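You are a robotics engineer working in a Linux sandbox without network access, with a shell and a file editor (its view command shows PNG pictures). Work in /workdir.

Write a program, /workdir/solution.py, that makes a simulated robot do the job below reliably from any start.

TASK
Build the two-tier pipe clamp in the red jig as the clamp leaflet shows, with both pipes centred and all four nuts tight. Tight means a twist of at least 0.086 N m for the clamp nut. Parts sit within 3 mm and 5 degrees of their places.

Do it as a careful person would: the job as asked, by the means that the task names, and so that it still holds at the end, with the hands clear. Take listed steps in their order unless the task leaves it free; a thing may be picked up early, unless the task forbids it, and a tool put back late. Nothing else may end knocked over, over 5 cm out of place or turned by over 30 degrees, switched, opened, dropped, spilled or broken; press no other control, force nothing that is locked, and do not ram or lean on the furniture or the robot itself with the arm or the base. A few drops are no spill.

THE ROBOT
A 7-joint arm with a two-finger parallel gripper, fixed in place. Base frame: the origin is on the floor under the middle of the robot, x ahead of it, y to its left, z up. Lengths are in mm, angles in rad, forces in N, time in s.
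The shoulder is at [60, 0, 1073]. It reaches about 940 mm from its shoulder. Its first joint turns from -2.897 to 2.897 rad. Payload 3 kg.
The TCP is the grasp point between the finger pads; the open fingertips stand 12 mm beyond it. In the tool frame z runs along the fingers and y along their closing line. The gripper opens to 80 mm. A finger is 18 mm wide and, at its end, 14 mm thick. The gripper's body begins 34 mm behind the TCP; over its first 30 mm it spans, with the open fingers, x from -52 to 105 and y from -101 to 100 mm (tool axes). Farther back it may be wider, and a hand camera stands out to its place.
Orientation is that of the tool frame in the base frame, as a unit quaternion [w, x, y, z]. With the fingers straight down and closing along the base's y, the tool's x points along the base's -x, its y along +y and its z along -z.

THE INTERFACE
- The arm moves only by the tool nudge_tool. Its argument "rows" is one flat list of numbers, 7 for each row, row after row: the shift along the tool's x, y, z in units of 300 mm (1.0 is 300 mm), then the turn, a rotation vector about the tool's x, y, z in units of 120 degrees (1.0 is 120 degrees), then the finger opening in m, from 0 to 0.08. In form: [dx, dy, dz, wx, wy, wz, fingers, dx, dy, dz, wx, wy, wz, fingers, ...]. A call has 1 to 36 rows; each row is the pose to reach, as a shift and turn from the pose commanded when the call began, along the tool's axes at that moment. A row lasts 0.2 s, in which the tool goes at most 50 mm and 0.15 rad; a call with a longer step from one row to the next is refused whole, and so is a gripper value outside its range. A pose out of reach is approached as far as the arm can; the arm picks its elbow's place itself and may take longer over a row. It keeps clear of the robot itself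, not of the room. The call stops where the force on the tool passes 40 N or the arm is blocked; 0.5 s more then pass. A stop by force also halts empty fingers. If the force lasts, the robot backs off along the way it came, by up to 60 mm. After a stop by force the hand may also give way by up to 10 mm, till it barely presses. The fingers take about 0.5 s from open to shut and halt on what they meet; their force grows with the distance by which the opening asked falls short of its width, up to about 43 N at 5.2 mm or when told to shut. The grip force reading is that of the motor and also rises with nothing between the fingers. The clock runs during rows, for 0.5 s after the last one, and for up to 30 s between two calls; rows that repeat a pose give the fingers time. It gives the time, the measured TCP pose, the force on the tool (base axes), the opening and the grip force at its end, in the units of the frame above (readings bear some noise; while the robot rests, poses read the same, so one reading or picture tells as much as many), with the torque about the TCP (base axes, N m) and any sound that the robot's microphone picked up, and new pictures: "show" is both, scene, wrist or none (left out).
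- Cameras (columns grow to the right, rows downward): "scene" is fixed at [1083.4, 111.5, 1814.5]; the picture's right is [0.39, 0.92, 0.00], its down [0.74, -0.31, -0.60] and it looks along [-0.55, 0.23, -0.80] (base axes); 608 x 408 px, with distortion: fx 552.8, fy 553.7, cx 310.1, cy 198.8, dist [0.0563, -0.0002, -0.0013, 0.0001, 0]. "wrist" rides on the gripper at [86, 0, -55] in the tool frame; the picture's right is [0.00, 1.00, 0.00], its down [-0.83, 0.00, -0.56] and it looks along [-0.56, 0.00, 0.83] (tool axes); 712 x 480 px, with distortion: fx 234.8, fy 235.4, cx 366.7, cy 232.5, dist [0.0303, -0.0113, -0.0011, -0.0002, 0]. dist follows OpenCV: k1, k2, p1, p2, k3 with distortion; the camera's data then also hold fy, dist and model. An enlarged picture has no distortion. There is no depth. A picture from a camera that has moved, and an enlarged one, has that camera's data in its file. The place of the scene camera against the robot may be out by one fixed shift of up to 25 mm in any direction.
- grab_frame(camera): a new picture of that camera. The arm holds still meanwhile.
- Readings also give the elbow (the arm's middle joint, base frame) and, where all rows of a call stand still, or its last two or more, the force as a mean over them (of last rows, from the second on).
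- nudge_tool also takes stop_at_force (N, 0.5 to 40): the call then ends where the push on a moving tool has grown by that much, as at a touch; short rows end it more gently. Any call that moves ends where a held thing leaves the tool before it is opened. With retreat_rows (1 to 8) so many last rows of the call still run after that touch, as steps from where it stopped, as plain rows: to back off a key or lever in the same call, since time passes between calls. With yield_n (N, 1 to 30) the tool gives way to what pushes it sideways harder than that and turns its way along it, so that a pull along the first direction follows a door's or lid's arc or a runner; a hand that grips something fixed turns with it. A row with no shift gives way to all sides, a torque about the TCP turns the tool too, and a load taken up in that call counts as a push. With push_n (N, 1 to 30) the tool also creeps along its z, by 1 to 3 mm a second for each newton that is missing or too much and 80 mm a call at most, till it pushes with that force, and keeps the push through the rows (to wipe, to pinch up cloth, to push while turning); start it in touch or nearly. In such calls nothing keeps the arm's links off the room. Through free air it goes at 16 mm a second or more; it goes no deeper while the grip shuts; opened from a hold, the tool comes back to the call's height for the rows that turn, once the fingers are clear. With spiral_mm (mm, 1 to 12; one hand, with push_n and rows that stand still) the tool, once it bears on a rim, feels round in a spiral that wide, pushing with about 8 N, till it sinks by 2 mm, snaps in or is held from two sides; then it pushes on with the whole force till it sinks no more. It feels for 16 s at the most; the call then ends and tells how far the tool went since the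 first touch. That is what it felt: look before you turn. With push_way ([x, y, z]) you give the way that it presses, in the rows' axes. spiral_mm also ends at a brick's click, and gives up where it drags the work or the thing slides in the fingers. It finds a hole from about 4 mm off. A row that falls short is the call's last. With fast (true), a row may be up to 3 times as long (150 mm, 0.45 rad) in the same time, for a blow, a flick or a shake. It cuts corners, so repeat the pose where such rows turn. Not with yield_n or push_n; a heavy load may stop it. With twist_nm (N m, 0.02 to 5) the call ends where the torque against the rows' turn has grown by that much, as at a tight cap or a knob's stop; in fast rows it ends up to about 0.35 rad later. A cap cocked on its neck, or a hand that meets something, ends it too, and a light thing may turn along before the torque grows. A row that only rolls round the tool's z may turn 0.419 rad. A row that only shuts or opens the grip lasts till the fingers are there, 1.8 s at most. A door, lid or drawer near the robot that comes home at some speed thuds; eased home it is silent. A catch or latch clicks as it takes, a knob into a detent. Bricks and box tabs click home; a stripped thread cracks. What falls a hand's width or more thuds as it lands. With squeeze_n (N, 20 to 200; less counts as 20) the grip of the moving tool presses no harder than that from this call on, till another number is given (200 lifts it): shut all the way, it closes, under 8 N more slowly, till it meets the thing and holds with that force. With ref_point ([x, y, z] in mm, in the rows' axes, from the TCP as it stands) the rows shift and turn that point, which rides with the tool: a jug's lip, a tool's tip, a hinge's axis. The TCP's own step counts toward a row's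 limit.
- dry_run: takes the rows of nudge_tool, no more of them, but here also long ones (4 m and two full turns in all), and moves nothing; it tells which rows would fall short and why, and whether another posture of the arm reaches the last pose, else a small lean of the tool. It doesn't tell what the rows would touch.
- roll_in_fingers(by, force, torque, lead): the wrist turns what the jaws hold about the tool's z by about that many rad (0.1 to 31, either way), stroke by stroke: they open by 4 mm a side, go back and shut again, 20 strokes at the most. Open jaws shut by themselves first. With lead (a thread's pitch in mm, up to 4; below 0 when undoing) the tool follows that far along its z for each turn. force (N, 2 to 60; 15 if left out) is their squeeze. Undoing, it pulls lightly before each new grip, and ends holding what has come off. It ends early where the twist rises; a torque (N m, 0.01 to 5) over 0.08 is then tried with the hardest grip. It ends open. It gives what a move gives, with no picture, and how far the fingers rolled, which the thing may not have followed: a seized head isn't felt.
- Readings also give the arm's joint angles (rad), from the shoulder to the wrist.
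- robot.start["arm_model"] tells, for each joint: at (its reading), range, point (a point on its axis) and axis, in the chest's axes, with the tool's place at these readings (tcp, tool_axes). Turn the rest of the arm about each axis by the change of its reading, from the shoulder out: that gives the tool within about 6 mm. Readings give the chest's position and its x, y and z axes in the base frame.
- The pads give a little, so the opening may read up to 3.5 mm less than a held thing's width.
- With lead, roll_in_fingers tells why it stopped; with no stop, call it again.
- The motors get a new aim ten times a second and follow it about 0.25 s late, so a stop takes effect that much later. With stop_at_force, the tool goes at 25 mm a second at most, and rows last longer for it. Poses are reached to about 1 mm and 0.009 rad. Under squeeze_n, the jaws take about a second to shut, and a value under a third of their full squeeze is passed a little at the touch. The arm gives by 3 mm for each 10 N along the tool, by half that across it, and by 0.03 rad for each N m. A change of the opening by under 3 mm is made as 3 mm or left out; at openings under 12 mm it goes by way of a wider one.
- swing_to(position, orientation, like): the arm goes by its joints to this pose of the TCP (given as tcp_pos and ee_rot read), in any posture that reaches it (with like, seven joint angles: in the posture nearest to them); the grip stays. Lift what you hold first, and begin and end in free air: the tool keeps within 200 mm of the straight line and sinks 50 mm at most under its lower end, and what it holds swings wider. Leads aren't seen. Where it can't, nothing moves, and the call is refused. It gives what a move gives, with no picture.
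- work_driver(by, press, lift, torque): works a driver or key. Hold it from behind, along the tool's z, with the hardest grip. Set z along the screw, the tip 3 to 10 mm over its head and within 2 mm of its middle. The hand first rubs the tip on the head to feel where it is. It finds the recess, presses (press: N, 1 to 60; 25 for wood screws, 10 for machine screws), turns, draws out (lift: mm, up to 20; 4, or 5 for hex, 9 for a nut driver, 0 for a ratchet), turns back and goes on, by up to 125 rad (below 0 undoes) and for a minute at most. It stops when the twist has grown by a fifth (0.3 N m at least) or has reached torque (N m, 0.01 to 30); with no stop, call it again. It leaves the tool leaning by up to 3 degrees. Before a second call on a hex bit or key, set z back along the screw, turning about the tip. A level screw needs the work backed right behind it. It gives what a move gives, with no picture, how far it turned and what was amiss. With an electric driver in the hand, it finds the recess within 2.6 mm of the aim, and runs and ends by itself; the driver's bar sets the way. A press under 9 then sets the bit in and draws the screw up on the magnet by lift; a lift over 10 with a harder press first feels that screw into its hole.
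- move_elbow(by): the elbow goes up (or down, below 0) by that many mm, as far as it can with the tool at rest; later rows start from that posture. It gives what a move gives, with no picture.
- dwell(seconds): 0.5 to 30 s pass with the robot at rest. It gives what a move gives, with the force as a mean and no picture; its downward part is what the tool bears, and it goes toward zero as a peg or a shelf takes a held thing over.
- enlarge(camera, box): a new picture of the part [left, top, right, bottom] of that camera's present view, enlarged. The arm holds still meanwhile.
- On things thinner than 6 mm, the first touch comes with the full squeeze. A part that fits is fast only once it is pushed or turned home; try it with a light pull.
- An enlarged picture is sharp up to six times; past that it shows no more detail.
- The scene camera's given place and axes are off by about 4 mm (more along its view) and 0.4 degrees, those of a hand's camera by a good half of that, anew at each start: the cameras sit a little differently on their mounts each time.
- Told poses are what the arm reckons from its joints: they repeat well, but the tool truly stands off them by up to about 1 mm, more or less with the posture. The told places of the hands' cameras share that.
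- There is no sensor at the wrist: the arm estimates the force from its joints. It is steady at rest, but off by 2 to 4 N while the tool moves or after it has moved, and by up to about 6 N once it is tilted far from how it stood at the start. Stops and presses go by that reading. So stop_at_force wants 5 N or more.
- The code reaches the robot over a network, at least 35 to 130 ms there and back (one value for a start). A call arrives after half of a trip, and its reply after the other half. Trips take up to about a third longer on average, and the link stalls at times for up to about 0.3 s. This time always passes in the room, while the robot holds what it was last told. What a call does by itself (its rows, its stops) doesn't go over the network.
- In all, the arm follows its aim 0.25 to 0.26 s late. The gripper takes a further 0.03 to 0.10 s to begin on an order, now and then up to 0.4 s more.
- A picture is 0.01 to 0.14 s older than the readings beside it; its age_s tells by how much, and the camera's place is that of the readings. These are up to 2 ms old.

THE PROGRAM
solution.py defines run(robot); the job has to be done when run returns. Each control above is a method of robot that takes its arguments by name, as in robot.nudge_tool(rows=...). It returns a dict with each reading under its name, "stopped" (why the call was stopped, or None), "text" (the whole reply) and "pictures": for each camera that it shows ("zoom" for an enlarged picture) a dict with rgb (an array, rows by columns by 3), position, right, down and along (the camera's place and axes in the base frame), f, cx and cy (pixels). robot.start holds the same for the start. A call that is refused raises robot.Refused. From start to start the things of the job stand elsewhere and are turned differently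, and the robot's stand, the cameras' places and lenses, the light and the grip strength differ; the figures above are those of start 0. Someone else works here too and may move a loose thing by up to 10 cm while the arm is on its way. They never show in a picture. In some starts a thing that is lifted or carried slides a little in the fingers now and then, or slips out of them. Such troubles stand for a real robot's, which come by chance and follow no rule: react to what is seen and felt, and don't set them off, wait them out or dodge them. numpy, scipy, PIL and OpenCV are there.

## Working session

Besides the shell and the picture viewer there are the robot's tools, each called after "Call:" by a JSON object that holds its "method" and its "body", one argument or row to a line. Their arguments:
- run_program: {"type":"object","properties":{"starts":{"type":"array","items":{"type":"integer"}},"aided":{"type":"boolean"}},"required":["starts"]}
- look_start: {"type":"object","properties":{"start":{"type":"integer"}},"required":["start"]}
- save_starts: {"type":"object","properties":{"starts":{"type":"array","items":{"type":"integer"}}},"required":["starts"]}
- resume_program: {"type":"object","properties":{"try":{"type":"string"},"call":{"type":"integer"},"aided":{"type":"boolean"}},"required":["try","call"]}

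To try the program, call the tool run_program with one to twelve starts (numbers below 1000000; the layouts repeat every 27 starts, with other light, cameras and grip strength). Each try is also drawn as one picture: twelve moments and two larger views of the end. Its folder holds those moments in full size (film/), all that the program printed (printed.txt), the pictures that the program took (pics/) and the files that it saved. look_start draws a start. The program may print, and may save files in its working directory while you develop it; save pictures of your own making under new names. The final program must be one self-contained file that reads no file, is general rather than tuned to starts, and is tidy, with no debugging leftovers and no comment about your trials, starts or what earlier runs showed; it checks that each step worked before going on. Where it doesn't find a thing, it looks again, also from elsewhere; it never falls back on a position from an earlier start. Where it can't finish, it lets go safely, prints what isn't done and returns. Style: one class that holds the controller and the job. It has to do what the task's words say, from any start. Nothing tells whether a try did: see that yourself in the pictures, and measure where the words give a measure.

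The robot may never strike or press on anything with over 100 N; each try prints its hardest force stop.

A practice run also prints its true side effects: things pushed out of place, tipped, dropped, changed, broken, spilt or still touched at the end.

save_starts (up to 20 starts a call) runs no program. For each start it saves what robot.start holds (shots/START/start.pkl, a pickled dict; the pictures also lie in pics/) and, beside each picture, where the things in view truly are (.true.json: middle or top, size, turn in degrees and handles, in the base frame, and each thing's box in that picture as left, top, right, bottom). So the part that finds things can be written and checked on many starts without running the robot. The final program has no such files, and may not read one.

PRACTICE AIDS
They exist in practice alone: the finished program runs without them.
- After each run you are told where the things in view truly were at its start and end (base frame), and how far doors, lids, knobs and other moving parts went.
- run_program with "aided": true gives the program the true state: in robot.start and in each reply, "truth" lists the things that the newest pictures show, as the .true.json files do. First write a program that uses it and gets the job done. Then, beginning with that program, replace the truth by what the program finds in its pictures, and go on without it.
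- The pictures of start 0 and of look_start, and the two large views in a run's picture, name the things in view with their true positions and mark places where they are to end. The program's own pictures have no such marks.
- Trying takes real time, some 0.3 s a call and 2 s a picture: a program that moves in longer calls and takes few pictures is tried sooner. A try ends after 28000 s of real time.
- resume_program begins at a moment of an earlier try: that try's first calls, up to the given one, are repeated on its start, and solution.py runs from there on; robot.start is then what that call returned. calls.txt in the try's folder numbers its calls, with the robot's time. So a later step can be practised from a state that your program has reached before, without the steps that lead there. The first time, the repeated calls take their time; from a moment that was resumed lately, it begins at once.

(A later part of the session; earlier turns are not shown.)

Call:
{"method": "run_program", "body": {
  "starts": [154,163,164,165,166,167,168,169,170,171],
  "aided": true
}}

```text
start 154: the program ran to its end; ended at 1166 s after 755 calls; force stops 0; side effects: none; picture: runs/051_start154/film.png
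truly, at the start (base frame, mm): red clamp jig middle [156.0, 531.0, 760.0], turned -5.0 degrees; stud plate middle [166.0, 641.0, 807.0], turned -5.0 degrees; green half shell middle [9.0, 382.0, 759.0], turned 17.0 degrees; green half shell middle [-49.0, 439.0, 759.0], turned -5.0 degrees; thick steel pipe middle [145.0, 417.0, 761.0], turned -96.0 degrees; green half shell middle [-108.0, 445.0, 759.0], turned -5.0 degrees; green half shell middle [21.0, 538.0, 759.0], turned -5.0 degrees; gold spacer plate middle [280.0, 409.0, 759.0], turned -5.0 degrees; gold spacer plate middle [340.0, 404.0, 759.0], turned -5.0 degrees; black half shell middle [-39.0, 544.0, 757.0], turned -5.0 degrees; black half shell middle [-193.0, 462.0, 748.0], turned 119.0 degrees; thin steel pipe middle [355.0, 623.0, 758.0], turned 85.0 degrees; black half shell middle [30.0, 643.0, 757.0], turned -5.0 degrees; black half shell middle [-30.0, 649.0, 757.0], turned -5.0 degrees; silver cover plate middle [289.0, 509.0, 760.0], turned -5.0 degrees; silver cover plate middle [349.0, 503.0, 760.0], turned -5.0 degrees
truly, at the end (base frame, mm): red clamp jig middle [156.0, 531.0, 760.0], turned -5.0 degrees; stud plate middle [156.0, 531.0, 815.0], turned -6.0 degrees; green half shell middle [106.0, 537.0, 782.0], turned 174.0 degrees; green half shell middle [206.0, 527.0, 782.0], turned -6.0 degrees; thick steel pipe middle [157.0, 531.0, 791.0], turned -96.0 degrees; green half shell middle [206.0, 527.0, 802.0], turned -6.0 degrees; green half shell middle [106.0, 536.0, 802.0], turned -6.0 degrees; gold spacer plate middle [107.0, 536.0, 814.0], turned -6.0 degrees; gold spacer plate middle [206.0, 525.0, 814.0], turned -6.0 degrees; black half shell middle [106.0, 536.0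, 824.0], turned -6.0 degrees; black half shell middle [205.0, 526.0, 824.0], turned -6.0 degrees; thin steel pipe middle [155.0, 531.0, 831.0], turned 84.0 degrees; black half shell middle [107.0, 536.0, 840.0], turned -6.0 degrees; black half shell middle [206.0, 527.0, 840.0], turned -6.0 degrees; silver cover plate middle [107.0, 536.0, 851.0], turned -7.0 degrees; silver cover plate middle [206.0, 526.0, 851.0], turned -6.0 degrees
Going for the nut again: the nut could not be fitted as it was held.
check 0.3/0.0 -0.4/-0.0
shift -3.7 shift -4.8 check -4.0/-4.0 -1.1/-1.0 -5.2/-5.0 0.8/1.0
The clamp is built and its four nuts are tight.
built 19 real 3235 ['18:staged']

start 163: the program ran to its end; ended at 1121 s after 673 calls; force stops 0; side effects: none; picture: runs/051_start163/film.png
truly, at the start (base frame, mm): red clamp jig middle [574.0, 37.0, 760.0], turned -51.0 degrees; stud plate middle [660.0, 105.0, 807.0], turned -51.0 degrees; green half shell middle [398.0, 100.0, 759.0], turned -66.0 degrees; green half shell middle [337.0, 261.0, 750.0], turned -80.0 degrees; thick steel pipe middle [484.0, -35.0, 761.0], turned -142.0 degrees; green half shell middle [329.0, 167.0, 759.0], turned -51.0 degrees; green half shell middle [486.0, 139.0, 759.0], turned -51.0 degrees; gold spacer plate middle [573.0, -138.0, 759.0], turned -51.0 degrees; gold spacer plate middle [610.0, -184.0, 759.0], turned -51.0 degrees; black half shell middle [448.0, 186.0, 757.0], turned -51.0 degrees; black half shell middle [533.0, 422.0, 748.0], turned -1.0 degrees; thin steel pipe middle [779.0, -43.0, 758.0], turned 39.0 degrees; black half shell middle [568.0, 204.0, 757.0], turned -51.0 degrees; black half shell middle [530.0, 251.0, 757.0], turned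 -51.0 degrees; silver cover plate middle [651.0, -75.0, 760.0], turned -51.0 degrees; silver cover plate middle [688.0, -122.0, 760.0], turned -51.0 degrees
truly, at the end (base frame, mm): red clamp jig middle [574.0, 36.0, 760.0], turned -52.0 degrees; stud plate middle [574.0, 36.0, 815.0], turned -52.0 degrees; green half shell middle [543.0, 75.0, 782.0], turned -51.0 degrees; green half shell middle [605.0, -3.0, 782.0], turned 129.0 degrees; thick steel pipe middle [575.0, 36.0, 791.0], turned 39.0 degrees; green half shell middle [606.0, -3.0, 802.0], turned -51.0 degrees; green half shell middle [543.0, 74.0, 802.0], turned -51.0 degrees; gold spacer plate middle [543.0, 76.0, 814.0], turned -52.0 degrees; gold spacer plate middle [605.0, -4.0, 814.0], turned -53.0 degrees; black half shell middle [544.0, 75.0, 824.0], turned -52.0 degrees; black half shell middle [605.0, -3.0, 824.0], turned -52.0 degrees; thin steel pipe middle [575.0, 36.0, 831.0], turned 38.0 degrees; black half shell middle [543.0, 76.0, 840.0], turned -52.0 degrees; black half shell middle [606.0, -3.0, 840.0], turned -52.0 degrees; silver cover plate middle [544.0, 75.0, 851.0], turned -52.0 degrees; silver cover plate middle [605.0, -5.0, 851.0], turned -52.0 degrees
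check -0.8/0.0 -1.8/-1.4 0.3/0.8
shift 5.3 shift -3.3 check 5.7/5.0 -0.2/0.0 -3.0/-2.8 -0.0/-0.6
The clamp is built and its four nuts are tight.
built 19 real 3360 []

start 164: the program ran to its end; ended at 1227 s after 740 calls; force stops 0; side effects: none; picture: runs/051_start164/film.png
truly, at the start (base frame, mm): red clamp jig middle [376.0, 487.0, 760.0], turned -1.0 degrees; stud plate middle [378.0, 597.0, 807.0], turned -1.0 degrees; green half shell middle [240.0, 379.0, 759.0], turned -1.0 degrees; green half shell middle [180.0, 380.0, 759.0], turned -1.0 degrees; thick steel pipe middle [375.0, 372.0, 761.0], turned -91.0 degrees; green half shell middle [120.0, 381.0, 759.0], turned -1.0 degrees; green half shell middle [241.0, 484.0, 759.0], turned -1.0 degrees; gold spacer plate middle [510.0, 375.0, 759.0], turned -1.0 degrees; gold spacer plate middle [570.0, 375.0, 759.0], turned -1.0 degrees; black half shell middle [181.0, 485.0, 757.0], turned -1.0 degrees; black half shell middle [123.0, 546.0, 757.0], turned -155.0 degrees; thin steel pipe middle [568.0, 595.0, 758.0], turned 89.0 degrees; black half shell middle [243.0, 589.0, 757.0], turned -1.0 degrees; black half shell middle [183.0, 590.0, 757.0], turned -1.0 degrees; silver cover plate middle [511.0, 475.0, 760.0], turned -1.0 degrees; silver cover plate middle [571.0, 475.0, 760.0], turned -1.0 degrees
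truly, at the end (base frame, mm): red clamp jig middle [377.0, 487.0, 760.0], turned -1.0 degrees; stud plate middle [377.0, 488.0, 815.0], turned -1.0 degrees; green half shell middle [327.0, 489.0, 782.0], turned -1.0 degrees; green half shell middle [428.0, 487.0, 782.0], turned -1.0 degrees; thick steel pipe middle [378.0, 488.0, 791.0], turned 89.0 degrees; green half shell middle [427.0, 487.0, 802.0], turned -2.0 degrees; green half shell middle [328.0, 489.0, 802.0], turned -1.0 degrees; gold spacer plate middle [327.0, 489.0, 814.0], turned 0.0 degrees; gold spacer plate middle [426.0, 487.0, 814.0], turned -2.0 degrees; black half shell middle [327.0, 488.0, 824.0], turned 0.0 degrees; black half shell middle [427.0, 488.0, 824.0], turned 180.0 degrees; thin steel pipe middle [377.0, 488.0, 832.0], turned 90.0 degrees; black half shell middle [327.0, 488.0, 840.0], turned -1.0 degrees; black half shell middle [427.0, 488.0, 840.0], turned 0.0 degrees; silver cover plate middle [326.0, 489.0, 851.0], turned -1.0 degrees; silver cover plate middle [426.0, 486.0, 851.0], turned -2.0 degrees
Going for the nut again: the nut could not be fitted as it was held.
Going for the nut again: the nut could not be fitted as it was held.
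check -0.6/0.0 0.7/1.0
shift 3.4 shift 3.3 check 3.4/4.0 -0.7/-1.0 3.1/3.0 -0.0/-0.0
The clamp is built and its four nuts are tight.
built 19 real 3645 ['15:staged', '17:staged']

start 165: the program ran to its end; ended at 1320 s after 801 calls; force stops 0; side effects: none; picture: runs/051_start165/film.png
truly, at the start (base frame, mm): red clamp jig middle [250.0, 650.0, 760.0], turned 6.0 degrees; stud plate middle [239.0, 760.0, 807.0], turned 6.0 degrees; green half shell middle [126.0, 537.0, 759.0], turned 6.0 degrees; green half shell middle [-55.0, 759.0, 759.0], turned -116.0 degrees; thick steel pipe middle [261.0, 536.0, 761.0], turned -85.0 degrees; green half shell middle [6.0, 516.0, 759.0], turned 6.0 degrees; green half shell middle [116.0, 632.0, 759.0], turned 6.0 degrees; gold spacer plate middle [395.0, 554.0, 759.0], turned 6.0 degrees; gold spacer plate middle [454.0, 560.0, 759.0], turned 6.0 degrees; black half shell middle [-10.0, 664.0, 757.0], turned 145.0 degrees; black half shell middle [-95.0, 470.0, 748.0], turned 8.0 degrees; thin steel pipe middle [428.0, 778.0, 758.0], turned 96.0 degrees; black half shell middle [106.0, 737.0, 757.0], turned 6.0 degrees; black half shell middle [46.0, 731.0, 757.0], turned 6.0 degrees; silver cover plate middle [385.0, 653.0, 760.0], turned 6.0 degrees; silver cover plate middle [445.0, 659.0, 760.0], turned 6.0 degrees
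truly, at the end (base frame, mm): red clamp jig middle [250.0, 650.0, 760.0], turned 5.0 degrees; stud plate middle [251.0, 650.0, 815.0], turned 6.0 degrees; green half shell middle [300.0, 655.0, 782.0], turned 6.0 degrees; green half shell middle [200.0, 646.0, 782.0], turned -174.0 degrees; thick steel pipe middle [250.0, 650.0, 791.0], turned -84.0 degrees; green half shell middle [200.0, 646.0, 802.0], turned 6.0 degrees; green half shell middle [300.0, 655.0, 802.0], turned 7.0 degrees; gold spacer plate middle [300.0, 655.0, 814.0], turned 5.0 degrees; gold spacer plate middle [200.0, 646.0, 814.0], turned 6.0 degrees; black half shell middle [300.0, 655.0, 824.0], turned 6.0 degrees; black half shell middle [201.0, 644.0, 824.0], turned 6.0 degrees; thin steel pipe middle [251.0, 650.0, 831.0], turned -84.0 degrees; black half shell middle [300.0, 655.0, 840.0], turned 6.0 degrees; black half shell middle [200.0, 645.0, 840.0], turned 6.0 degrees; silver cover plate middle [300.0, 655.0, 851.0], turned 6.0 degrees; silver cover plate middle [201.0, 644.0, 851.0], turned 6.0 degrees
Going for the thin pipe again: the thin pipe could not be fitted as it was held.
Going for the nut again: the nut could not be fitted as it was held.
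Going for the nut again: the nut could not be fitted as it was held.
Going for the nut again: the nut was no longer where it had been seen.
Going for the nut again: the nut could not be fitted as it was held.
check -0.5/0.1 0.4/1.0
shift -5.4 shift -3.2 check -5.3/-6.0 None/-1.0 -4.2/-4.1 0.9/-0.0
Stopped: the last look does not show the thick pipe centred. Parts not fitted: none.
built 19 real 3984 ['10:staged', '16:staged', '17:staged', '17:gone', '18:staged']

start 166: the program ran to its end; ended at 1193 s after 721 calls; force stops 0; side effects: none; picture: runs/051_start166/film.png
truly, at the start (base frame, mm): red clamp jig middle [203.0, 595.0, 760.0], turned 6.0 degrees; stud plate middle [191.0, 704.0, 807.0], turned 6.0 degrees; green half shell middle [80.0, 471.0, 759.0], turned 6.0 degrees; green half shell middle [20.0, 465.0, 759.0], turned 6.0 degrees; thick steel pipe middle [215.0, 480.0, 761.0], turned -85.0 degrees; green half shell middle [-39.0, 459.0, 759.0], turned 6.0 degrees; green half shell middle [69.0, 575.0, 759.0], turned 6.0 degrees; gold spacer plate middle [348.0, 499.0, 759.0], turned 6.0 degrees; gold spacer plate middle [408.0, 506.0, 759.0], turned 6.0 degrees; black half shell middle [-147.0, 504.0, 748.0], turned -15.0 degrees; black half shell middle [-131.0, 409.0, 748.0], turned -99.0 degrees; thin steel pipe middle [380.0, 724.0, 758.0], turned 96.0 degrees; black half shell middle [58.0, 680.0, 757.0], turned 6.0 degrees; black half shell middle [-2.0, 674.0, 757.0], turned 6.0 degrees; silver cover plate middle [338.0, 599.0, 760.0], turned 6.0 degrees; silver cover plate middle [398.0, 605.0, 760.0], turned 6.0 degrees
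truly, at the end (base frame, mm): red clamp jig middle [203.0, 595.0, 760.0], turned 6.0 degrees; stud plate middle [203.0, 595.0, 815.0], turned 6.0 degrees; green half shell middle [253.0, 600.0, 782.0], turned 6.0 degrees; green half shell middle [153.0, 590.0, 782.0], turned 6.0 degrees; thick steel pipe middle [203.0, 595.0, 791.0], turned 95.0 degrees; green half shell middle [154.0, 590.0, 802.0], turned 6.0 degrees; green half shell middle [253.0, 600.0, 802.0], turned 4.0 degrees; gold spacer plate middle [252.0, 600.0, 814.0], turned 5.0 degrees; gold spacer plate middle [153.0, 589.0, 814.0], turned 5.0 degrees; black half shell middle [253.0, 600.0, 824.0], turned -175.0 degrees; black half shell middle [153.0, 590.0, 824.0], turned -175.0 degrees; thin steel pipe middle [203.0, 595.0, 831.0], turned 95.0 degrees; black half shell middle [253.0, 600.0, 840.0], turned 5.0 degrees; black half shell middle [154.0, 590.0, 840.0], turned 5.0 degrees; silver cover plate middle [252.0, 600.0, 851.0], turned 5.0 degrees; silver cover plate middle [153.0, 590.0, 851.0], turned 5.0 degrees
Going for the nut again: the nut could not be fitted as it was held.
Going for the nut again: the nut could not be fitted as it was held.
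check 0.4/0.0 2.2/2.0 -0.3/-0.0
shift -4.5 shift -3.9 check -4.5/-5.0 -0.2/-0.0 -3.5/-3.0 -0.3/0.0
The clamp is built and its four nuts are tight.
built 19 real 3467 ['17:staged', '18:staged']

start 167: the program ran to its end; ended at 1203 s after 728 calls; force stops 0; side effects: none; picture: runs/051_start167/film.png
truly, at the start (base frame, mm): red clamp jig middle [237.0, 441.0, 760.0], turned -1.0 degrees; stud plate middle [239.0, 551.0, 807.0], turned -1.0 degrees; green half shell middle [101.0, 333.0, 759.0], turned -1.0 degrees; green half shell middle [-113.0, 392.0, 750.0], turned -15.0 degrees; thick steel pipe middle [236.0, 326.0, 761.0], turned -91.0 degrees; green half shell middle [-19.0, 335.0, 759.0], turned -1.0 degrees; green half shell middle [102.0, 438.0, 759.0], turned -1.0 degrees; gold spacer plate middle [371.0, 329.0, 759.0], turned -1.0 degrees; gold spacer plate middle [431.0, 329.0, 759.0], turned -1.0 degrees; black half shell middle [55.0, 348.0, 757.0], turned 5.0 degrees; black half shell middle [-93.0, 308.0, 752.0], turned -70.0 degrees; thin steel pipe middle [429.0, 549.0, 758.0], turned 89.0 degrees; black half shell middle [104.0, 543.0, 757.0], turned -1.0 degrees; black half shell middle [44.0, 544.0, 757.0], turned -1.0 degrees; silver cover plate middle [372.0, 429.0, 760.0], turned -1.0 degrees; silver cover plate middle [432.0, 429.0, 760.0], turned -1.0 degrees
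truly, at the end (base frame, mm): red clamp jig middle [237.0, 441.0, 760.0], turned -1.0 degrees; stud plate middle [237.0, 441.0, 815.0], turned -1.0 degrees; green half shell middle [187.0, 442.0, 782.0], turned 0.0 degrees; green half shell middle [287.0, 442.0, 782.0], turned 180.0 degrees; thick steel pipe middle [238.0, 442.0, 791.0], turned 90.0 degrees; green half shell middle [287.0, 441.0, 802.0], turned 0.0 degrees; green half shell middle [188.0, 442.0, 802.0], turned 0.0 degrees; gold spacer plate middle [187.0, 442.0, 814.0], turned -2.0 degrees; gold spacer plate middle [287.0, 441.0, 814.0], turned -1.0 degrees; black half shell middle [188.0, 441.0, 824.0], turned 0.0 degrees; black half shell middle [287.0, 441.0, 824.0], turned 180.0 degrees; thin steel pipe middle [237.0, 441.0, 832.0], turned 90.0 degrees; black half shell middle [187.0, 441.0, 840.0], turned -2.0 degrees; black half shell middle [287.0, 441.0, 840.0], turned 0.0 degrees; silver cover plate middle [187.0, 443.0, 851.0], turned -3.0 degrees; silver cover plate middle [287.0, 440.0, 851.0], turned -1.0 degrees
Going for the green half shell again: the green half shell was no longer where it had been seen.
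check -0.1/-1.0 0.1/-0.0
shift -3.5 shift -3.4 check -3.5/-3.0 -0.6/-1.0 -3.5/-4.0 0.6/0.0
The clamp is built and its four nuts are tight.
built 19 real 3484 ['5:gone']

start 168: the program ran to its end; ended at 1158 s after 762 calls; force stops 0; side effects: none; picture: runs/051_start168/film.png
truly, at the start (base frame, mm): red clamp jig middle [450.0, 528.0, 760.0], turned -43.0 degrees; stud plate middle [525.0, 608.0, 807.0], turned -43.0 degrees; green half shell middle [222.0, 504.0, 755.0], turned 47.0 degrees; green half shell middle [262.0, 663.0, 759.0], turned 82.0 degrees; thick steel pipe middle [371.0, 444.0, 761.0], turned -134.0 degrees; green half shell middle [189.0, 622.0, 759.0], turned -43.0 degrees; green half shell middle [348.0, 616.0, 759.0], turned -43.0 degrees; gold spacer plate middle [473.0, 355.0, 759.0], turned -43.0 degrees; gold spacer plate middle [517.0, 314.0, 759.0], turned -43.0 degrees; black half shell middle [166.0, 737.0, 748.0], turned 106.0 degrees; black half shell middle [296.0, 781.0, 757.0], turned 86.0 degrees; thin steel pipe middle [664.0, 478.0, 758.0], turned 47.0 degrees; black half shell middle [420.0, 693.0, 757.0], turned -43.0 degrees; black half shell middle [376.0, 734.0, 757.0], turned -43.0 degrees; silver cover plate middle [542.0, 428.0, 760.0], turned -43.0 degrees; silver cover plate middle [585.0, 387.0, 760.0], turned -43.0 degrees
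truly, at the end (base frame, mm): red clamp jig middle [450.0, 527.0, 760.0], turned -43.0 degrees; stud plate middle [450.0, 526.0, 815.0], turned -44.0 degrees; green half shell middle [414.0, 561.0, 782.0], turned -43.0 degrees; green half shell middle [486.0, 493.0, 782.0], turned 137.0 degrees; thick steel pipe middle [450.0, 527.0, 791.0], turned 47.0 degrees; green half shell middle [486.0, 493.0, 802.0], turned -44.0 degrees; green half shell middle [414.0, 562.0, 802.0], turned -43.0 degrees; gold spacer plate middle [414.0, 562.0, 814.0], turned -44.0 degrees; gold spacer plate middle [486.0, 492.0, 814.0], turned -43.0 degrees; black half shell middle [486.0, 492.0, 824.0], turned 136.0 degrees; black half shell middle [414.0, 562.0, 824.0], turned 136.0 degrees; thin steel pipe middle [450.0, 527.0, 831.0], turned -134.0 degrees; black half shell middle [415.0, 561.0, 840.0], turned -43.0 degrees; black half shell middle [486.0, 492.0, 840.0], turned -44.0 degrees; silver cover plate middle [414.0, 560.0, 851.0], turned -42.0 degrees; silver cover plate middle [486.0, 492.0, 851.0], turned -44.0 degrees
Going for the gold spacer plate again: stopped in row 4: the held thing left the tool.
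Going for the silver cover plate again: stopped in row 4: the held thing left the tool.
Going for the nut again: the nut could not be fitted as it was held.
Going for the nut again: the nut could not be fitted as it was held.
Going for the nut again: the nut could not be fitted as it was held.
check 0.1/0.0 -0.3/-0.0
shift 3.2 shift -3.5 check 3.3/2.8 0.3/0.7 -3.2/-2.8 0.1/0.7
The clamp is built and its four nuts are tight.
built 19 real 3426 ['6:slip', '14:slip', '16:staged', '16:staged', '17:staged']

start 169: the program ran to its end; ended at 1103 s after 677 calls; force stops 0; side effects: none; picture: runs/051_start169/film.png
truly, at the start (base frame, mm): red clamp jig middle [201.0, 488.0, 760.0], turned 6.0 degrees; stud plate middle [190.0, 597.0, 807.0], turned 6.0 degrees; green half shell middle [76.0, 337.0, 759.0], turned -84.0 degrees; green half shell middle [-161.0, 359.0, 750.0], turned -61.0 degrees; thick steel pipe middle [213.0, 373.0, 761.0], turned -85.0 degrees; green half shell middle [-41.0, 352.0, 759.0], turned 6.0 degrees; green half shell middle [67.0, 469.0, 759.0], turned 6.0 degrees; gold spacer plate middle [347.0, 392.0, 759.0], turned 6.0 degrees; gold spacer plate middle [406.0, 398.0, 759.0], turned 6.0 degrees; black half shell middle [-66.0, 551.0, 757.0], turned -140.0 degrees; black half shell middle [-99.0, 451.0, 755.0], turned -94.0 degrees; thin steel pipe middle [379.0, 617.0, 758.0], turned 96.0 degrees; black half shell middle [57.0, 573.0, 757.0], turned 6.0 degrees; black half shell middle [-3.0, 567.0, 757.0], turned 6.0 degrees; silver cover plate middle [336.0, 492.0, 760.0], turned 6.0 degrees; silver cover plate middle [396.0, 498.0, 760.0], turned 6.0 degrees
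truly, at the end (base frame, mm): red clamp jig middle [201.0, 488.0, 760.0], turned 6.0 degrees; stud plate middle [202.0, 488.0, 815.0], turned 6.0 degrees; green half shell middle [252.0, 493.0, 782.0], turned -174.0 degrees; green half shell middle [151.0, 483.0, 782.0], turned 6.0 degrees; thick steel pipe middle [197.0, 488.0, 791.0], turned -84.0 degrees; green half shell middle [151.0, 483.0, 802.0], turned 5.0 degrees; green half shell middle [252.0, 493.0, 802.0], turned 6.0 degrees; gold spacer plate middle [251.0, 493.0, 814.0], turned 6.0 degrees; gold spacer plate middle [152.0, 484.0, 814.0], turned 5.0 degrees; black half shell middle [252.0, 493.0, 824.0], turned -175.0 degrees; black half shell middle [152.0, 483.0, 824.0], turned 5.0 degrees; thin steel pipe middle [202.0, 488.0, 832.0], turned 95.0 degrees; black half shell middle [252.0, 493.0, 840.0], turned 4.0 degrees; black half shell middle [152.0, 483.0, 840.0], turned 5.0 degrees; silver cover plate middle [252.0, 493.0, 851.0], turned 5.0 degrees; silver cover plate middle [152.0, 483.0, 851.0], turned 4.0 degrees
Going for the nut again: the nut could not be fitted as it was held.
check -0.2/-0.9 0.8/-0.0
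shift -4.7 shift 3.4 check None/-5.0 3.8/3.0 0.0/-0.0
Stopped: the last look does not show the thick pipe centred. Parts not fitted: none.
built 19 real 3292 ['15:staged']

start 170: the program ran to its end; ended at 1247 s after 784 calls; force stops 0; side effects: none; picture: runs/051_start170/film.png
truly, at the start (base frame, mm): red clamp jig middle [238.0, 542.0, 760.0], turned 176.0 degrees; stud plate middle [212.0, 657.0, 807.0], turned 6.0 degrees; green half shell middle [104.0, 403.0, 759.0], turned -129.0 degrees; green half shell middle [29.0, 399.0, 759.0], turned -176.0 degrees; thick steel pipe middle [237.0, 433.0, 761.0], turned -84.0 degrees; green half shell middle [-17.0, 410.0, 759.0], turned 6.0 degrees; green half shell middle [90.0, 528.0, 759.0], turned 6.0 degrees; gold spacer plate middle [370.0, 453.0, 759.0], turned 6.0 degrees; gold spacer plate middle [430.0, 459.0, 759.0], turned 6.0 degrees; black half shell middle [-73.0, 654.0, 757.0], turned 77.0 degrees; black half shell middle [18.0, 527.0, 757.0], turned 143.0 degrees; thin steel pipe middle [401.0, 678.0, 758.0], turned 96.0 degrees; black half shell middle [79.0, 632.0, 757.0], turned 6.0 degrees; black half shell middle [19.0, 626.0, 757.0], turned 6.0 degrees; silver cover plate middle [359.0, 552.0, 760.0], turned 6.0 degrees; silver cover plate middle [419.0, 559.0, 760.0], turned 6.0 degrees
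truly, at the end (base frame, mm): red clamp jig middle [238.0, 542.0, 760.0], turned 175.0 degrees; stud plate middle [239.0, 542.0, 815.0], turned -5.0 degrees; green half shell middle [189.0, 547.0, 782.0], turned 175.0 degrees; green half shell middle [288.0, 539.0, 782.0], turned 175.0 degrees; thick steel pipe middle [239.0, 543.0, 791.0], turned 86.0 degrees; green half shell middle [289.0, 539.0, 802.0], turned -5.0 degrees; green half shell middle [189.0, 546.0, 802.0], turned -5.0 degrees; gold spacer plate middle [189.0, 546.0, 814.0], turned -4.0 degrees; gold spacer plate middle [288.0, 537.0, 814.0], turned -5.0 degrees; black half shell middle [288.0, 538.0, 824.0], turned -5.0 degrees; black half shell middle [189.0, 546.0, 824.0], turned 175.0 degrees; thin steel pipe middle [239.0, 542.0, 832.0], turned 85.0 degrees; black half shell middle [188.0, 546.0, 840.0], turned -5.0 degrees; black half shell middle [288.0, 538.0, 840.0], turned -5.0 degrees; silver cover plate middle [188.0, 547.0, 851.0], turned -5.0 degrees; silver cover plate middle [289.0, 538.0, 851.0], turned -5.0 degrees
Going for the nut again: the nut could not be fitted as it was held.
Going for the nut again: the nut could not be fitted as it was held.
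Going for the nut again: the nut could not be fitted as it was held.
Going for the nut again: the nut could not be fitted as it was held.
check 0.3/1.0 -0.8/0.0
shift -3.8 shift 3.3 check -3.8/-3.0 0.2/0.1 2.6/3.0 -0.1/0.0
The clamp is built and its four nuts are tight.
built 19 real 3720 ['15:staged', '16:staged', '17:staged', '18:staged']

start 171: the program ran to its end; ended at 1212 s after 811 calls; force stops 0; side effects: none; picture: runs/051_start171/film.png
truly, at the start (base frame, mm): red clamp jig middle [185.0, 471.0, 760.0], turned 6.0 degrees; stud plate middle [173.0, 581.0, 807.0], turned 6.0 degrees; green half shell middle [124.0, 295.0, 756.0], turned 98.0 degrees; green half shell middle [-126.0, 335.0, 750.0], turned -150.0 degrees; thick steel pipe middle [198.0, 357.0, 761.0], turned -84.0 degrees; green half shell middle [-56.0, 334.0, 759.0], turned 6.0 degrees; green half shell middle [52.0, 452.0, 759.0], turned 6.0 degrees; gold spacer plate middle [331.0, 377.0, 759.0], turned 6.0 degrees; gold spacer plate middle [391.0, 383.0, 759.0], turned 6.0 degrees; black half shell middle [9.0, 353.0, 757.0], turned 155.0 degrees; black half shell middle [-134.0, 474.0, 753.0], turned 119.0 degrees; thin steel pipe middle [362.0, 601.0, 758.0], turned 96.0 degrees; black half shell middle [40.0, 556.0, 757.0], turned 6.0 degrees; black half shell middle [-19.0, 550.0, 757.0], turned 6.0 degrees; silver cover plate middle [321.0, 476.0, 760.0], turned 6.0 degrees; silver cover plate middle [380.0, 483.0, 760.0], turned 6.0 degrees
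truly, at the end (base frame, mm): red clamp jig middle [186.0, 471.0, 760.0], turned 6.0 degrees; stud plate middle [186.0, 471.0, 815.0], turned 5.0 degrees; green half shell middle [236.0, 477.0, 782.0], turned 6.0 degrees; green half shell middle [136.0, 467.0, 782.0], turned 6.0 degrees; thick steel pipe middle [186.0, 472.0, 791.0], turned -84.0 degrees; green half shell middle [136.0, 467.0, 802.0], turned 6.0 degrees; green half shell middle [235.0, 477.0, 802.0], turned 5.0 degrees; gold spacer plate middle [236.0, 477.0, 814.0], turned 6.0 degrees; gold spacer plate middle [135.0, 467.0, 814.0], turned 5.0 degrees; black half shell middle [236.0, 477.0, 824.0], turned 6.0 degrees; black half shell middle [136.0, 466.0, 824.0], turned 6.0 degrees; thin steel pipe middle [186.0, 472.0, 831.0], turned 96.0 degrees; black half shell middle [235.0, 477.0, 840.0], turned 6.0 degrees; black half shell middle [136.0, 466.0, 840.0], turned 6.0 degrees; silver cover plate middle [235.0, 476.0, 851.0], turned 6.0 degrees; silver cover plate middle [136.0, 467.0, 851.0], turned 4.0 degrees
Going for the green half shell again: the green half shell could not be fitted as it was held.
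Going for the green half shell again: the arm fell short.
Going for the nut again: the nut could not be fitted as it was held.
Going for the nut again: the nut could not be fitted as it was held.
check 0.9/0.1 -0.4/-1.0
shift 5.0 shift 4.8 check 5.0/5.1 -0.1/0.1 4.8/5.1 0.0/0.1
The clamp is built and its four nuts are tight.
built 19 real 3398 ['1:staged', '2:the arm fell short', '17:staged', '18:staged']
```

```bash
cd /workdir; for s in 165 169; do echo == $s; sed -n '/DONE 19/,$p' runs/051_start$s/log.txt | grep -v seating | cut -c1-170; done; for s in 154 163 164 166 167 168 170 171; do echo == $s; sed -n '/DONE 19/,$p' runs/051_start$s/log.txt | grep -e 'pipe m' -e 'felt' | sed -e 's/best_fit//' -e 's/at \[.*\] y/ y/' -e 's/ F .*//' | awk '{$1="";$2="";printf "%s;",$0}' | cut -c1-900; echo; done
```

```text
== 165
1231.4 DONE 19 nut cpu 4.7 real 3851
1235.0   v202 fit stud plate m0.66 d [-0.2  0.3 -0.8] a0.2 at [250.2 650.1 814.7] y5.2 t0.1
1235.0   v202 best_fit stud plate m0.67 d [ 0.  -0.1  0. ] a0.1 at [250.2 650.1 814.7] y5.2 t0.1
1235.0   v203 best_fit thick pipe m0.59 d [23.4  2.9 -1.1] a0.0 at [249.7 650.8 790.6] y5.3 t0.0
1235.0 SEEN thick pipe -0.46298101856502577 TRUE {'thick': [0.1, 1.0, -24.0], 'thin ': [1.0, -0.1, 16.0]}
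1238.2   v204 fit stud plate m0.69 d [ 0.3 -0.5  0. ] a0.1 at [250.5 649.7 814.8] y5.2 t0.1
1238.2   v205 best_fit thin pipe m0.46 d [24.3  2.2 -1.1] a0.5 at [250.9 649.7 830.7] y5.6 t0.0
1238.2 SEEN thin pipe 0.3655282088372645 TRUE {'thick': [0.1, 1.0, -24.0], 'thin ': [1.0, -0.1, 16.0]}
1238.2 INJECT -5.448040449915068
1241.4   v206 fit stud plate m0.63 d [0.3 0.3 0.1] a0.1 at [250.8 649.9 814.8] y5.2 t0.1
1241.4   v206 best_fit stud plate m0.64 d [ 0.  -0.1  0. ] a0.1 at [250.8 649.8 814.8] y5.2 t0.1
1241.4   v207 best_fit thick pipe m0.62 d [22.9  2.9 -1. ] a0.1 at [249.8 650.7 790.8] y5.3 t0.0
1241.4 SEEN thick pipe -0.9139531843914075 TRUE {'thick': [0.1, 1.0, -24.0], 'thin ': [1.0, -0.1, 16.0]}
1252.2   felt short 0.0 F [0.6, -1.4, 0.8]
1255.9 INJECT -3.222096683580779
1261.0   v208 fit stud plate m0.71 d [-0.3 -0.2 -0.1] a0.5 at [250.5 649.7 814.7] y5.7 t0.0
1261.0   v209 best_fit thin pipe m0.62 d [24.5  1.9 -1.2] a0.7 at [251.1 649.2 830.5] y6.4 t0.0
1261.0 SEEN thin pipe 0.5672105301990922 TRUE {'thick': [-6.0, 0.6, -24.0], 'thin ': [-0.0, -0.0, 16.0]}
1268.2   felt short 0.0 F [0.5, -0.9, 1.8]
1276.2   v210 fit stud plate m0.62 d [0.  0.1 0. ] a0.1 at [250.6 649.8 814.7] y5.6 t0.1
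1276.2   v210 best_fit stud plate m0.63 d [ 0.  -0.1  0. ] a0.1 at [250.6 649.7 814.8] y5.6 t0.1
1276.2   v211 best_fit thick pipe m0.53 d [18.6  2.5 -1. ] a0.0 at [245.2 649.9 790.8] y5.6 t0.0
1276.2 SEEN thick pipe -5.26192125074432 TRUE {'thick': [-6.0, 0.6, -24.0], 'thin ': [-4.1, -0.6, 16.0]}
1286.9   felt short 0.0 F [0.4, -1.8, 2.9]
1294.7   v212 fit stud plate m0.63 d [ 0.3 -0.1 -0.1] a0.2 at [250.8 649.6 814.7] y5.8 t0.1
1294.7   v212 best_fit stud plate m0.64 d [ 0.  -0.1  0. ] a0.1 at [250.8 649.6 814.7] y5.7 t0.1
1294.7   v213 best_fit thick pipe m0.39 d [23.6  3.  -1. ] a0.0 at [250.5 650.2 790.7] y5.8 t0.0
1294.7   v213 fit thick pipe m0.36 d [ 0.1  0.  -0. ] a0.3 at [250.6 650.3 790.6] y6.0 t0.2
1294.7   v213 best_fit thick pipe m0.69 d [  3.7  12.3 -13. ] a3.1 at [254.3 662.6 777.6] y3.9 t2.0
1297.5   v214 fit stud plate m0.53 d [-0.6  0.2 -0.3] a0.1 at [250.2 649.9 814.4] y5.7 t0.1
1297.5   v214 best_fit stud plate m0.54 d [ 0.  -0.1  0. ] a0.1 at [250.3 649.8 814.4] y5.7 t0.2
1297.5   v215 best_fit thick pipe m0.25 d [23.9  3.  -0.9] a0.1 at [250.3 650.5 790.5] y5.8 t0.0
1297.5   v215 fit thick pipe m0.26 d [ 0.  0. -0.] a0.0 at [250.3 650.5 790.5] y5.8 t0.0
1297.5   v215 best_fit thick pipe m0.37 d [-4.7  9.2 -8.5] a1.6 at [245.6 659.8 782. ] y7.0 t1.1
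1297.5 SEEN thick pipe None TRUE {'thick': [-1.0, 0.1, -24.0], 'thin ': [-4.1, -0.6, 16.0]}
1301.2   v216 fit stud plate m0.66 d [ 0.6 -0.4  0.2] a0.1 at [250.9 649.5 814.5] y5.7 t0.0
1301.2   v216 best_fit stud plate m0.66 d [0. 0. 0.] a0.0 at [250.9 649.5 814.5] y5.7 t0.0
1301.2   v217 best_fit thin pipe m0.55 d [19.7  1.7 -1.3] a0.6 at [246.7 648.8 830.3] y6.3 t0.0
1301.2 SEEN thin pipe -4.19151538678571 TRUE {'thick': [-1.0, 0.1, -24.0], 'thin ': [-4.1, -0.6, 16.0]}
1308.7   felt short 0.0 F [-0.2, 0.3, 1.2]
1316.1   v218 fit stud plate m0.71 d [-0.1 -0.2  0.1] a0.0 at [250.8 649.3 814.7] y5.7 t0.0
1316.1   v219 best_fit thin pipe m0.62 d [24.8  2.2 -1.2] a0.7 at [251.6 649.2 830.5] y6.4 t0.0
1316.1 SEEN thin pipe 0.8543190215187005 TRUE {'thick': [-1.0, 0.1, -24.0], 'thin ': [-0.0, -0.0, 16.0]}
1318.8    before dwell [261.8, 551.8, 1108.2]
1318.8    call dwell {'seconds': 0.8} ->  t 1320.2 tcp [261.7, 551.8, 1108.2] F [1.2, -1.1, 1.6] T [0.08, 0.24, 0.25] gap 28.4 q7 -1.047
== 169
1033.9 DONE 19 nut cpu 1.8 real 3179
1037.0   v168 fit stud plate m0.64 d [0.3 1.2 0.4] a0.5 at [201.3 488.1 815.6] y5.4 t0.0
1037.0   v168 best_fit stud plate m0.64 d [-0.  0.  0.] a0.0 at [201.3 488.1 815.6] y5.4 t0.0
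1037.0   v169 best_fit thick pipe m0.28 d [23.8  2.8 -1.3] a0.0 at [201.2 488.6 791.3] y5.4 t0.0
1037.0   v169 fit thick pipe m0.29 d [-0.1  0.  -0. ] a0.3 at [201.2 488.7 791.2] y5.2 t0.2
1037.0   v169 best_fit thick pipe m0.48 d [ -5.3   9.7 -10.9] a1.8 at [195.9 498.3 780.4] y6.4 t1.1
1039.6   v170 fit stud plate m0.57 d [ 0.1 -0.5 -0.2] a0.1 at [201.4 487.6 815.4] y5.6 t0.0
1039.6   v170 best_fit stud plate m0.57 d [ 0. -0.  0.] a0.0 at [201.4 487.6 815.4] y5.6 t0.1
1039.6   v171 best_fit thick pipe m0.28 d [23.6  3.6 -1. ] a0.2 at [201.2 488.9 791.4] y5.4 t0.0
1039.6   v171 fit thick pipe m0.29 d [-0.1  0.  -0. ] a0.3 at [201.1 488.9 791.3] y5.2 t0.2
1039.6   v171 best_fit thick pipe m0.34 d [-16.9   6.6  -7.1] a0.3 at [184.2 495.5 784.2] y5.4 t0.0
1039.6 SEEN thick pipe -0.16072575079644033 TRUE {'thick': [-0.9, 1.1, -24.0], 'thin ': [-0.0, 0.0, 16.0]}
1043.1   v172 fit stud plate m0.86 d [-0.   0.8 -0. ] a0.1 at [201.4 488.4 815.3] y5.6 t0.0
1043.1   v173 best_fit thin pipe m0.46 d [24.7  2.7 -1.1] a0.4 at [202.2 488.8 831.3] y5.1 t0.0
1043.1 SEEN thin pipe 0.8189370238144931 TRUE {'thick': [-0.9, 1.1, -24.0], 'thin ': [-0.0, 0.0, 16.0]}
1043.1 INJECT -4.721824854539225
1045.9   v174 fit stud plate m0.65 d [ 0.1 -0.8 -0.2] a0.1 at [201.5 487.6 815.2] y5.5 t0.0
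1045.9   v174 best_fit stud plate m0.65 d [0. 0. 0.] a0.0 at [201.5 487.6 815.2] y5.5 t0.0
1045.9   v175 best_fit thick pipe m0.61 d [23.4  3.4 -1. ] a0.1 at [201.  488.7 791.2] y5.4 t0.0
1045.9 SEEN thick pipe -0.39602667464435165 TRUE {'thick': [-0.9, 1.1, -24.0], 'thin ': [-0.0, 0.0, 16.0]}
1056.3   felt short 0.1 F [2.2, -0.9, 1.1]
1059.1 INJECT 3.3758634800371237
1064.2   v176 fit stud plate m0.83 d [0.1 0.6 0. ] a0.2 at [201.6 488.2 815.2] y5.7 t0.0
1064.2   v177 best_fit thin pipe m0.42 d [24.5  2.5 -1.3] a0.7 at [202.2 488.3 830.9] y5.0 t0.0
1064.2   v177 fit thin pipe m0.56 d [-0.1 -0.1 -0.2] a0.3 at [202.1 488.2 830.6] y5.0 t0.3
1064.2   v177 best_fit thin pipe m0.58 d [ 0. -0. -0.] a0.1 at [202.1 488.2 830.6] y5.1 t0.3
1064.2 SEEN thin pipe 0.5174031794990331 TRUE {'thick': [-5.0, 0.5, -24.0], 'thin ': [-0.0, 0.0, 16.0]}
1071.7   felt short 0.0 F [0.8, 0.8, -0.9]
1080.7   v178 fit stud plate m0.58 d [ 0.6 -0.   0.6] a0.1 at [202.1 488.2 815.8] y5.8 t0.0
1080.7   v178 best_fit stud plate m0.59 d [ 0.   0.1 -0.1] a0.0 at [202.1 488.3 815.7] y5.8 t0.0
1080.7   v179 best_fit thick pipe m0.37 d [18.8  3.2 -1.4] a0.3 at [197.  488.9 791.3] y5.6 t0.0
1080.7   v179 fit thick pipe m0.39 d [-0.   0.  -0.1] a0.1 at [197.  489.  791.3] y5.5 t0.1
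1080.7   v179 best_fit thick pipe m0.85 d [ -5.6   9.8 -11.2] a2.2 at [191.4 498.8 780.1] y7.0 t1.5
1083.4   v180 fit stud plate m0.59 d [-0.4  0.2 -0.8] a0.2 at [201.7 488.4 814.9] y5.6 t0.0
1083.4   v180 best_fit stud plate m0.59 d [0. 0. 0.] a0.0 at [201.7 488.4 814.9] y5.6 t0.0
1083.4   v181 best_fit thick pipe m0.32 d [19.1  2.8 -0.7] a0.0 at [197.  488.8 791.2] y5.6 t0.0
1083.4   v181 fit thick pipe m0.33 d [ 0.1  0.1 -0.1] a0.5 at [197.1 488.9 791.1] y6.0 t0.3
1083.4   v181 best_fit thick pipe m0.55 d [-4.2  7.3 -6.7] a0.3 at [192.9 496.3 784.4] y6.2 t0.6
1083.4 SEEN thick pipe None TRUE {'thick': [-5.0, 0.5, -24.0], 'thin ': [3.0, -0.3, 16.0]}
1087.0   v182 fit stud plate m0.73 d [-0.1  0.2  0.4] a0.1 at [201.6 488.6 815.3] y5.7 t0.0
1087.0   v183 best_fit thin pipe m0.49 d [27.6  3.5 -1.1] a0.5 at [205.3 489.7 831.2] y5.2 t0.0
1087.0 SEEN thin pipe 3.772350019238196 TRUE {'thick': [-5.0, 0.5, -24.0], 'thin ': [3.0, -0.3, 16.0]}
1093.9   felt short 0.0 F [2.0, 0.4, -0.5]
1101.1   v184 fit stud plate m0.80 d [0.  0.4 0.3] a0.3 at [201.6 489.  815.6] y6.0 t0.0
1101.1   v185 best_fit thin pipe m0.60 d [23.9  2.4 -1.6] a0.3 at [201.6 488.9 831. ] y5.6 t0.0
1101.1 SEEN thin pipe 0.020875104287570785 TRUE {'thick': [-5.0, 0.5, -24.0], 'thin ': [-0.0, 0.0, 17.0]}
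== 154
  thick pipe m0.66 d [-24.1 3.4 -0.7] a0.0 y174.4 t0.0;  thin pipe m0.72 d [-23.5 2.5 -1.5] a0.2 y174.6 t0.0;  thick pipe m0.62 d [-25. 4.2 -0.5] a0.2 y174.4 t0.0;  short 0.1;  thin pipe m0.68 d [-24.2 3. -1.3] a0.2 y174.7 t0.0;  short 0.0;  thick pipe m0.68 d [-19.8 3.1 -1.1] a0.3 y174.4 t0.0;  short 0.0;  thick pipe m0.67 d [-22.7 3.4 -0.8] a0.2 y174.2 t0.0;  thin pipe m0.68 d [-18.6 2.7 -1.3] a0.3 y174.4 t0.0;  short 0.0;  thin pipe m0.56 d [-24.6 3.7 -1.1] a0.2 y174.1 t0.0;

== 163
  thick pipe m0.71 d [-13.9 18.6 -0.9] a0.6 y129.1 t0.0;  thin pipe m0.50 d [-13.5 17.7 -1.3] a0.5 y129.0 t0.0;  short 0.0;  thin pipe m0.58 d [-14.6 19.4 -1.3] a0.5 y128.9 t0.0;  thick pipe m0.68 d [-14. 18.5 -1.2] a0.7 y129.1 t0.0;  short 0.0;  thin pipe m0.35 d [-14.5 19.6 -1.1] a0.1 y128.5 t0.0;  fit thin pipe m0.34 d [ 0.3 -0.3 -0. ] a1.3 y129.4 t0.9;  thin pipe m0.34 d [-0. 0. -0.] a0.0 y129.4 t0.9;  short 0.0;  thick pipe m0.68 d [-18. 23.7 -1.2] a0.7 y129.0 t0.0;  short 0.0;  thick pipe m0.68 d [-14.3 19.1 -1.1] a0.6 y128.6 t0.0;  thin pipe m0.36 d [-12.3 17.1 -1. ] a0.1 y128.1 t0.0;  fit thin pipe m0.34 d [ 0.2 -0.4 0.1] a1.3 y129.0 t1.0;  thin pipe m0.34 d [ 0. -0. 0.] a0.0 y129.0 t1.0;  short 0.0;  thin pipe m0.39 d [-14.1 19.4 -1.1] a0.1 y128.1 t0.0;  fit thin pipe m0.38 d [ 0.2 -0.3 -0. ] a1.0 y128.8 t0.7;  thin pipe m0.38 d [-0. 0. -0.] a0.0 y128.8 t0.7;

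== 164
  thick pipe m0.57 d [-23.4 1. -1.3] a0.2 y178.9 t0.0;  thin pipe m0.70 d [-24.6 0.8 -1.2] a1.1 y-179.8 t0.0;  thick pipe m0.58 d [-23.6 1. -1. ] a0.2 y178.9 t0.0;  short 0.0;  thin pipe m0.66 d [-24.7 0.7 -1.2] a1.1 y-179.5 t0.0;  short 0.0;  thick pipe m0.57 d [-27.4 1. -1.1] a0.2 y178.9 t0.0;  short 0.0;  thick pipe m0.58 d [-23.3 1. -1. ] a0.2 y178.9 t0.0;  thin pipe m0.70 d [-27.1 0.8 -1.2] a1.1 y-179.8 t0.0;  short 0.0;  thin pipe m0.69 d [-23.9 0.9 -1.2] a1.1 y-179.9 t0.0;

== 166
  thick pipe m0.51 d [24.3 3. -1.1] a0.1 y5.6 t0.0;  thin pipe m0.74 d [26.1 2.6 -1.3] a0.0 y5.5 t0.0;  short 0.1;  thin pipe m0.73 d [23.5 2.3 -1.2] a0.1 y5.6 t0.0;  thick pipe m0.48 d [24.1 3.4 -1. ] a0.0 y5.8 t0.0;  short 0.4;  thin pipe m0.75 d [23.6 2.4 -1. ] a0.1 y5.5 t0.0;  short 0.0;  thick pipe m0.49 d [19.3 2.6 -1. ] a0.1 y5.8 t0.0;  short 0.5;  thick pipe m0.50 d [23.7 3. -1. ] a0.0 y5.6 t0.0;  thin pipe m0.76 d [20.4 2.1 -1.1] a0.2 y5.4 t0.0;  short 0.0;  thin pipe m0.74 d [23.6 2.6 -1.2] a0.0 y5.6 t0.0;

== 167
  thick pipe m0.69 d [-23.9 1.4 -1. ] a0.5 y179.8 t0.0;  thin pipe m0.51 d [-24.1 0.5 -1.2] a0.4 y179.5 t0.0;  thick pipe m0.79 d [-23.9 1.5 -1. ] a0.6 y179.7 t0.0;  short 0.0;  thin pipe m0.56 d [-24.3 0.9 -1.3] a0.5 y179.2 t0.0;  short 0.0;  thick pipe m0.68 d [-20.5 1.4 -1.1] a0.6 y179.9 t0.0;  short 0.4;  thick pipe m0.69 d [-23.4 1.3 -1.1] a0.5 y-179.8 t0.0;  thin pipe m0.51 d [-20.5 0.4 -1.3] a0.3 y179.9 t0.0;  short 0.0;  thin pipe m0.50 d [-24.6 0.2 -1.1] a0.3 y179.8 t0.0;

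== 168
  thick pipe m0.74 d [-17. 17. -0.9] a0.2 y137.0 t0.0;  thin pipe m0.49 d [-17.1 16.3 -1.3] a0.4 y136.4 t0.0;  thick pipe m0.73 d [-17.3 16.9 -0.9] a0.2 y137.0 t0.0;  short 0.1;  thin pipe m0.61 d [-16.9 16.1 -1.1] a0.3 y136.5 t0.0;  short 0.0;  thick pipe m0.74 d [-19.6 19. -0.8] a0.2 y137.0 t0.0;  short 0.2;  thick pipe m0.73 d [-17.4 16.9 -0.9] a0.2 y136.8 t0.0;  thin pipe m0.60 d [-15. 14.4 -1.2] a0.3 y136.1 t0.0;  short 0.0;  thin pipe m0.57 d [-17.4 16.7 -1.1] a0.3 y136.2 t0.0;

== 170
  thick pipe m0.59 d [-24.2 3. -1.6] a0.1 y175.7 t0.0;  thin pipe m0.60 d [-23.1 2. -1.2] a0.4 y175.9 t0.0;  thick pipe m0.60 d [-24.4 3.1 -1. ] a0.2 y175.7 t0.0;  short 0.0;  thin pipe m0.59 d [-23. 2.3 -1.2] a0.3 y175.6 t0.0;  short 0.0;  thick pipe m0.52 d [-20. 2.9 -1.2] a0.2 y175.5 t0.0;  short 0.0;  thick pipe m0.52 d [-24. 2.9 -1.1] a0.2 y175.5 t0.0;  thin pipe m0.64 d [-26.5 2.4 -1.3] a0.4 y175.6 t0.0;  short 0.0;  thin pipe m0.58 d [-23.8 2.3 -0.8] a0.3 y175.7 t0.0;

== 171
  thick pipe m0.72 d [24.7 2.8 -0.9] a0.2 y5.8 t0.0;  thin pipe m0.76 d [23.4 2.8 -1.2] a0.6 y6.1 t0.0;  thick pipe m0.79 d [24.2 3.2 -0.8] a0.3 y5.8 t0.0;  short 0.0;  thin pipe m0.81 d [23.3 2.7 -1.2] a0.6 y6.1 t0.0;  short 0.0;  thick pipe m0.74 d [28.8 3.7 -1. ] a0.3 y5.7 t0.0;  short 0.3;  thick pipe m0.77 d [23.7 3.3 -1.7] a0.2 y5.7 t0.0;  thin pipe m0.80 d [28.6 3.3 -1.2] a0.7 y6.1 t0.0;  short 0.0;  thin pipe m0.82 d [23.9 2.8 -1.3] a0.7 y6.1 t0.0;
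```

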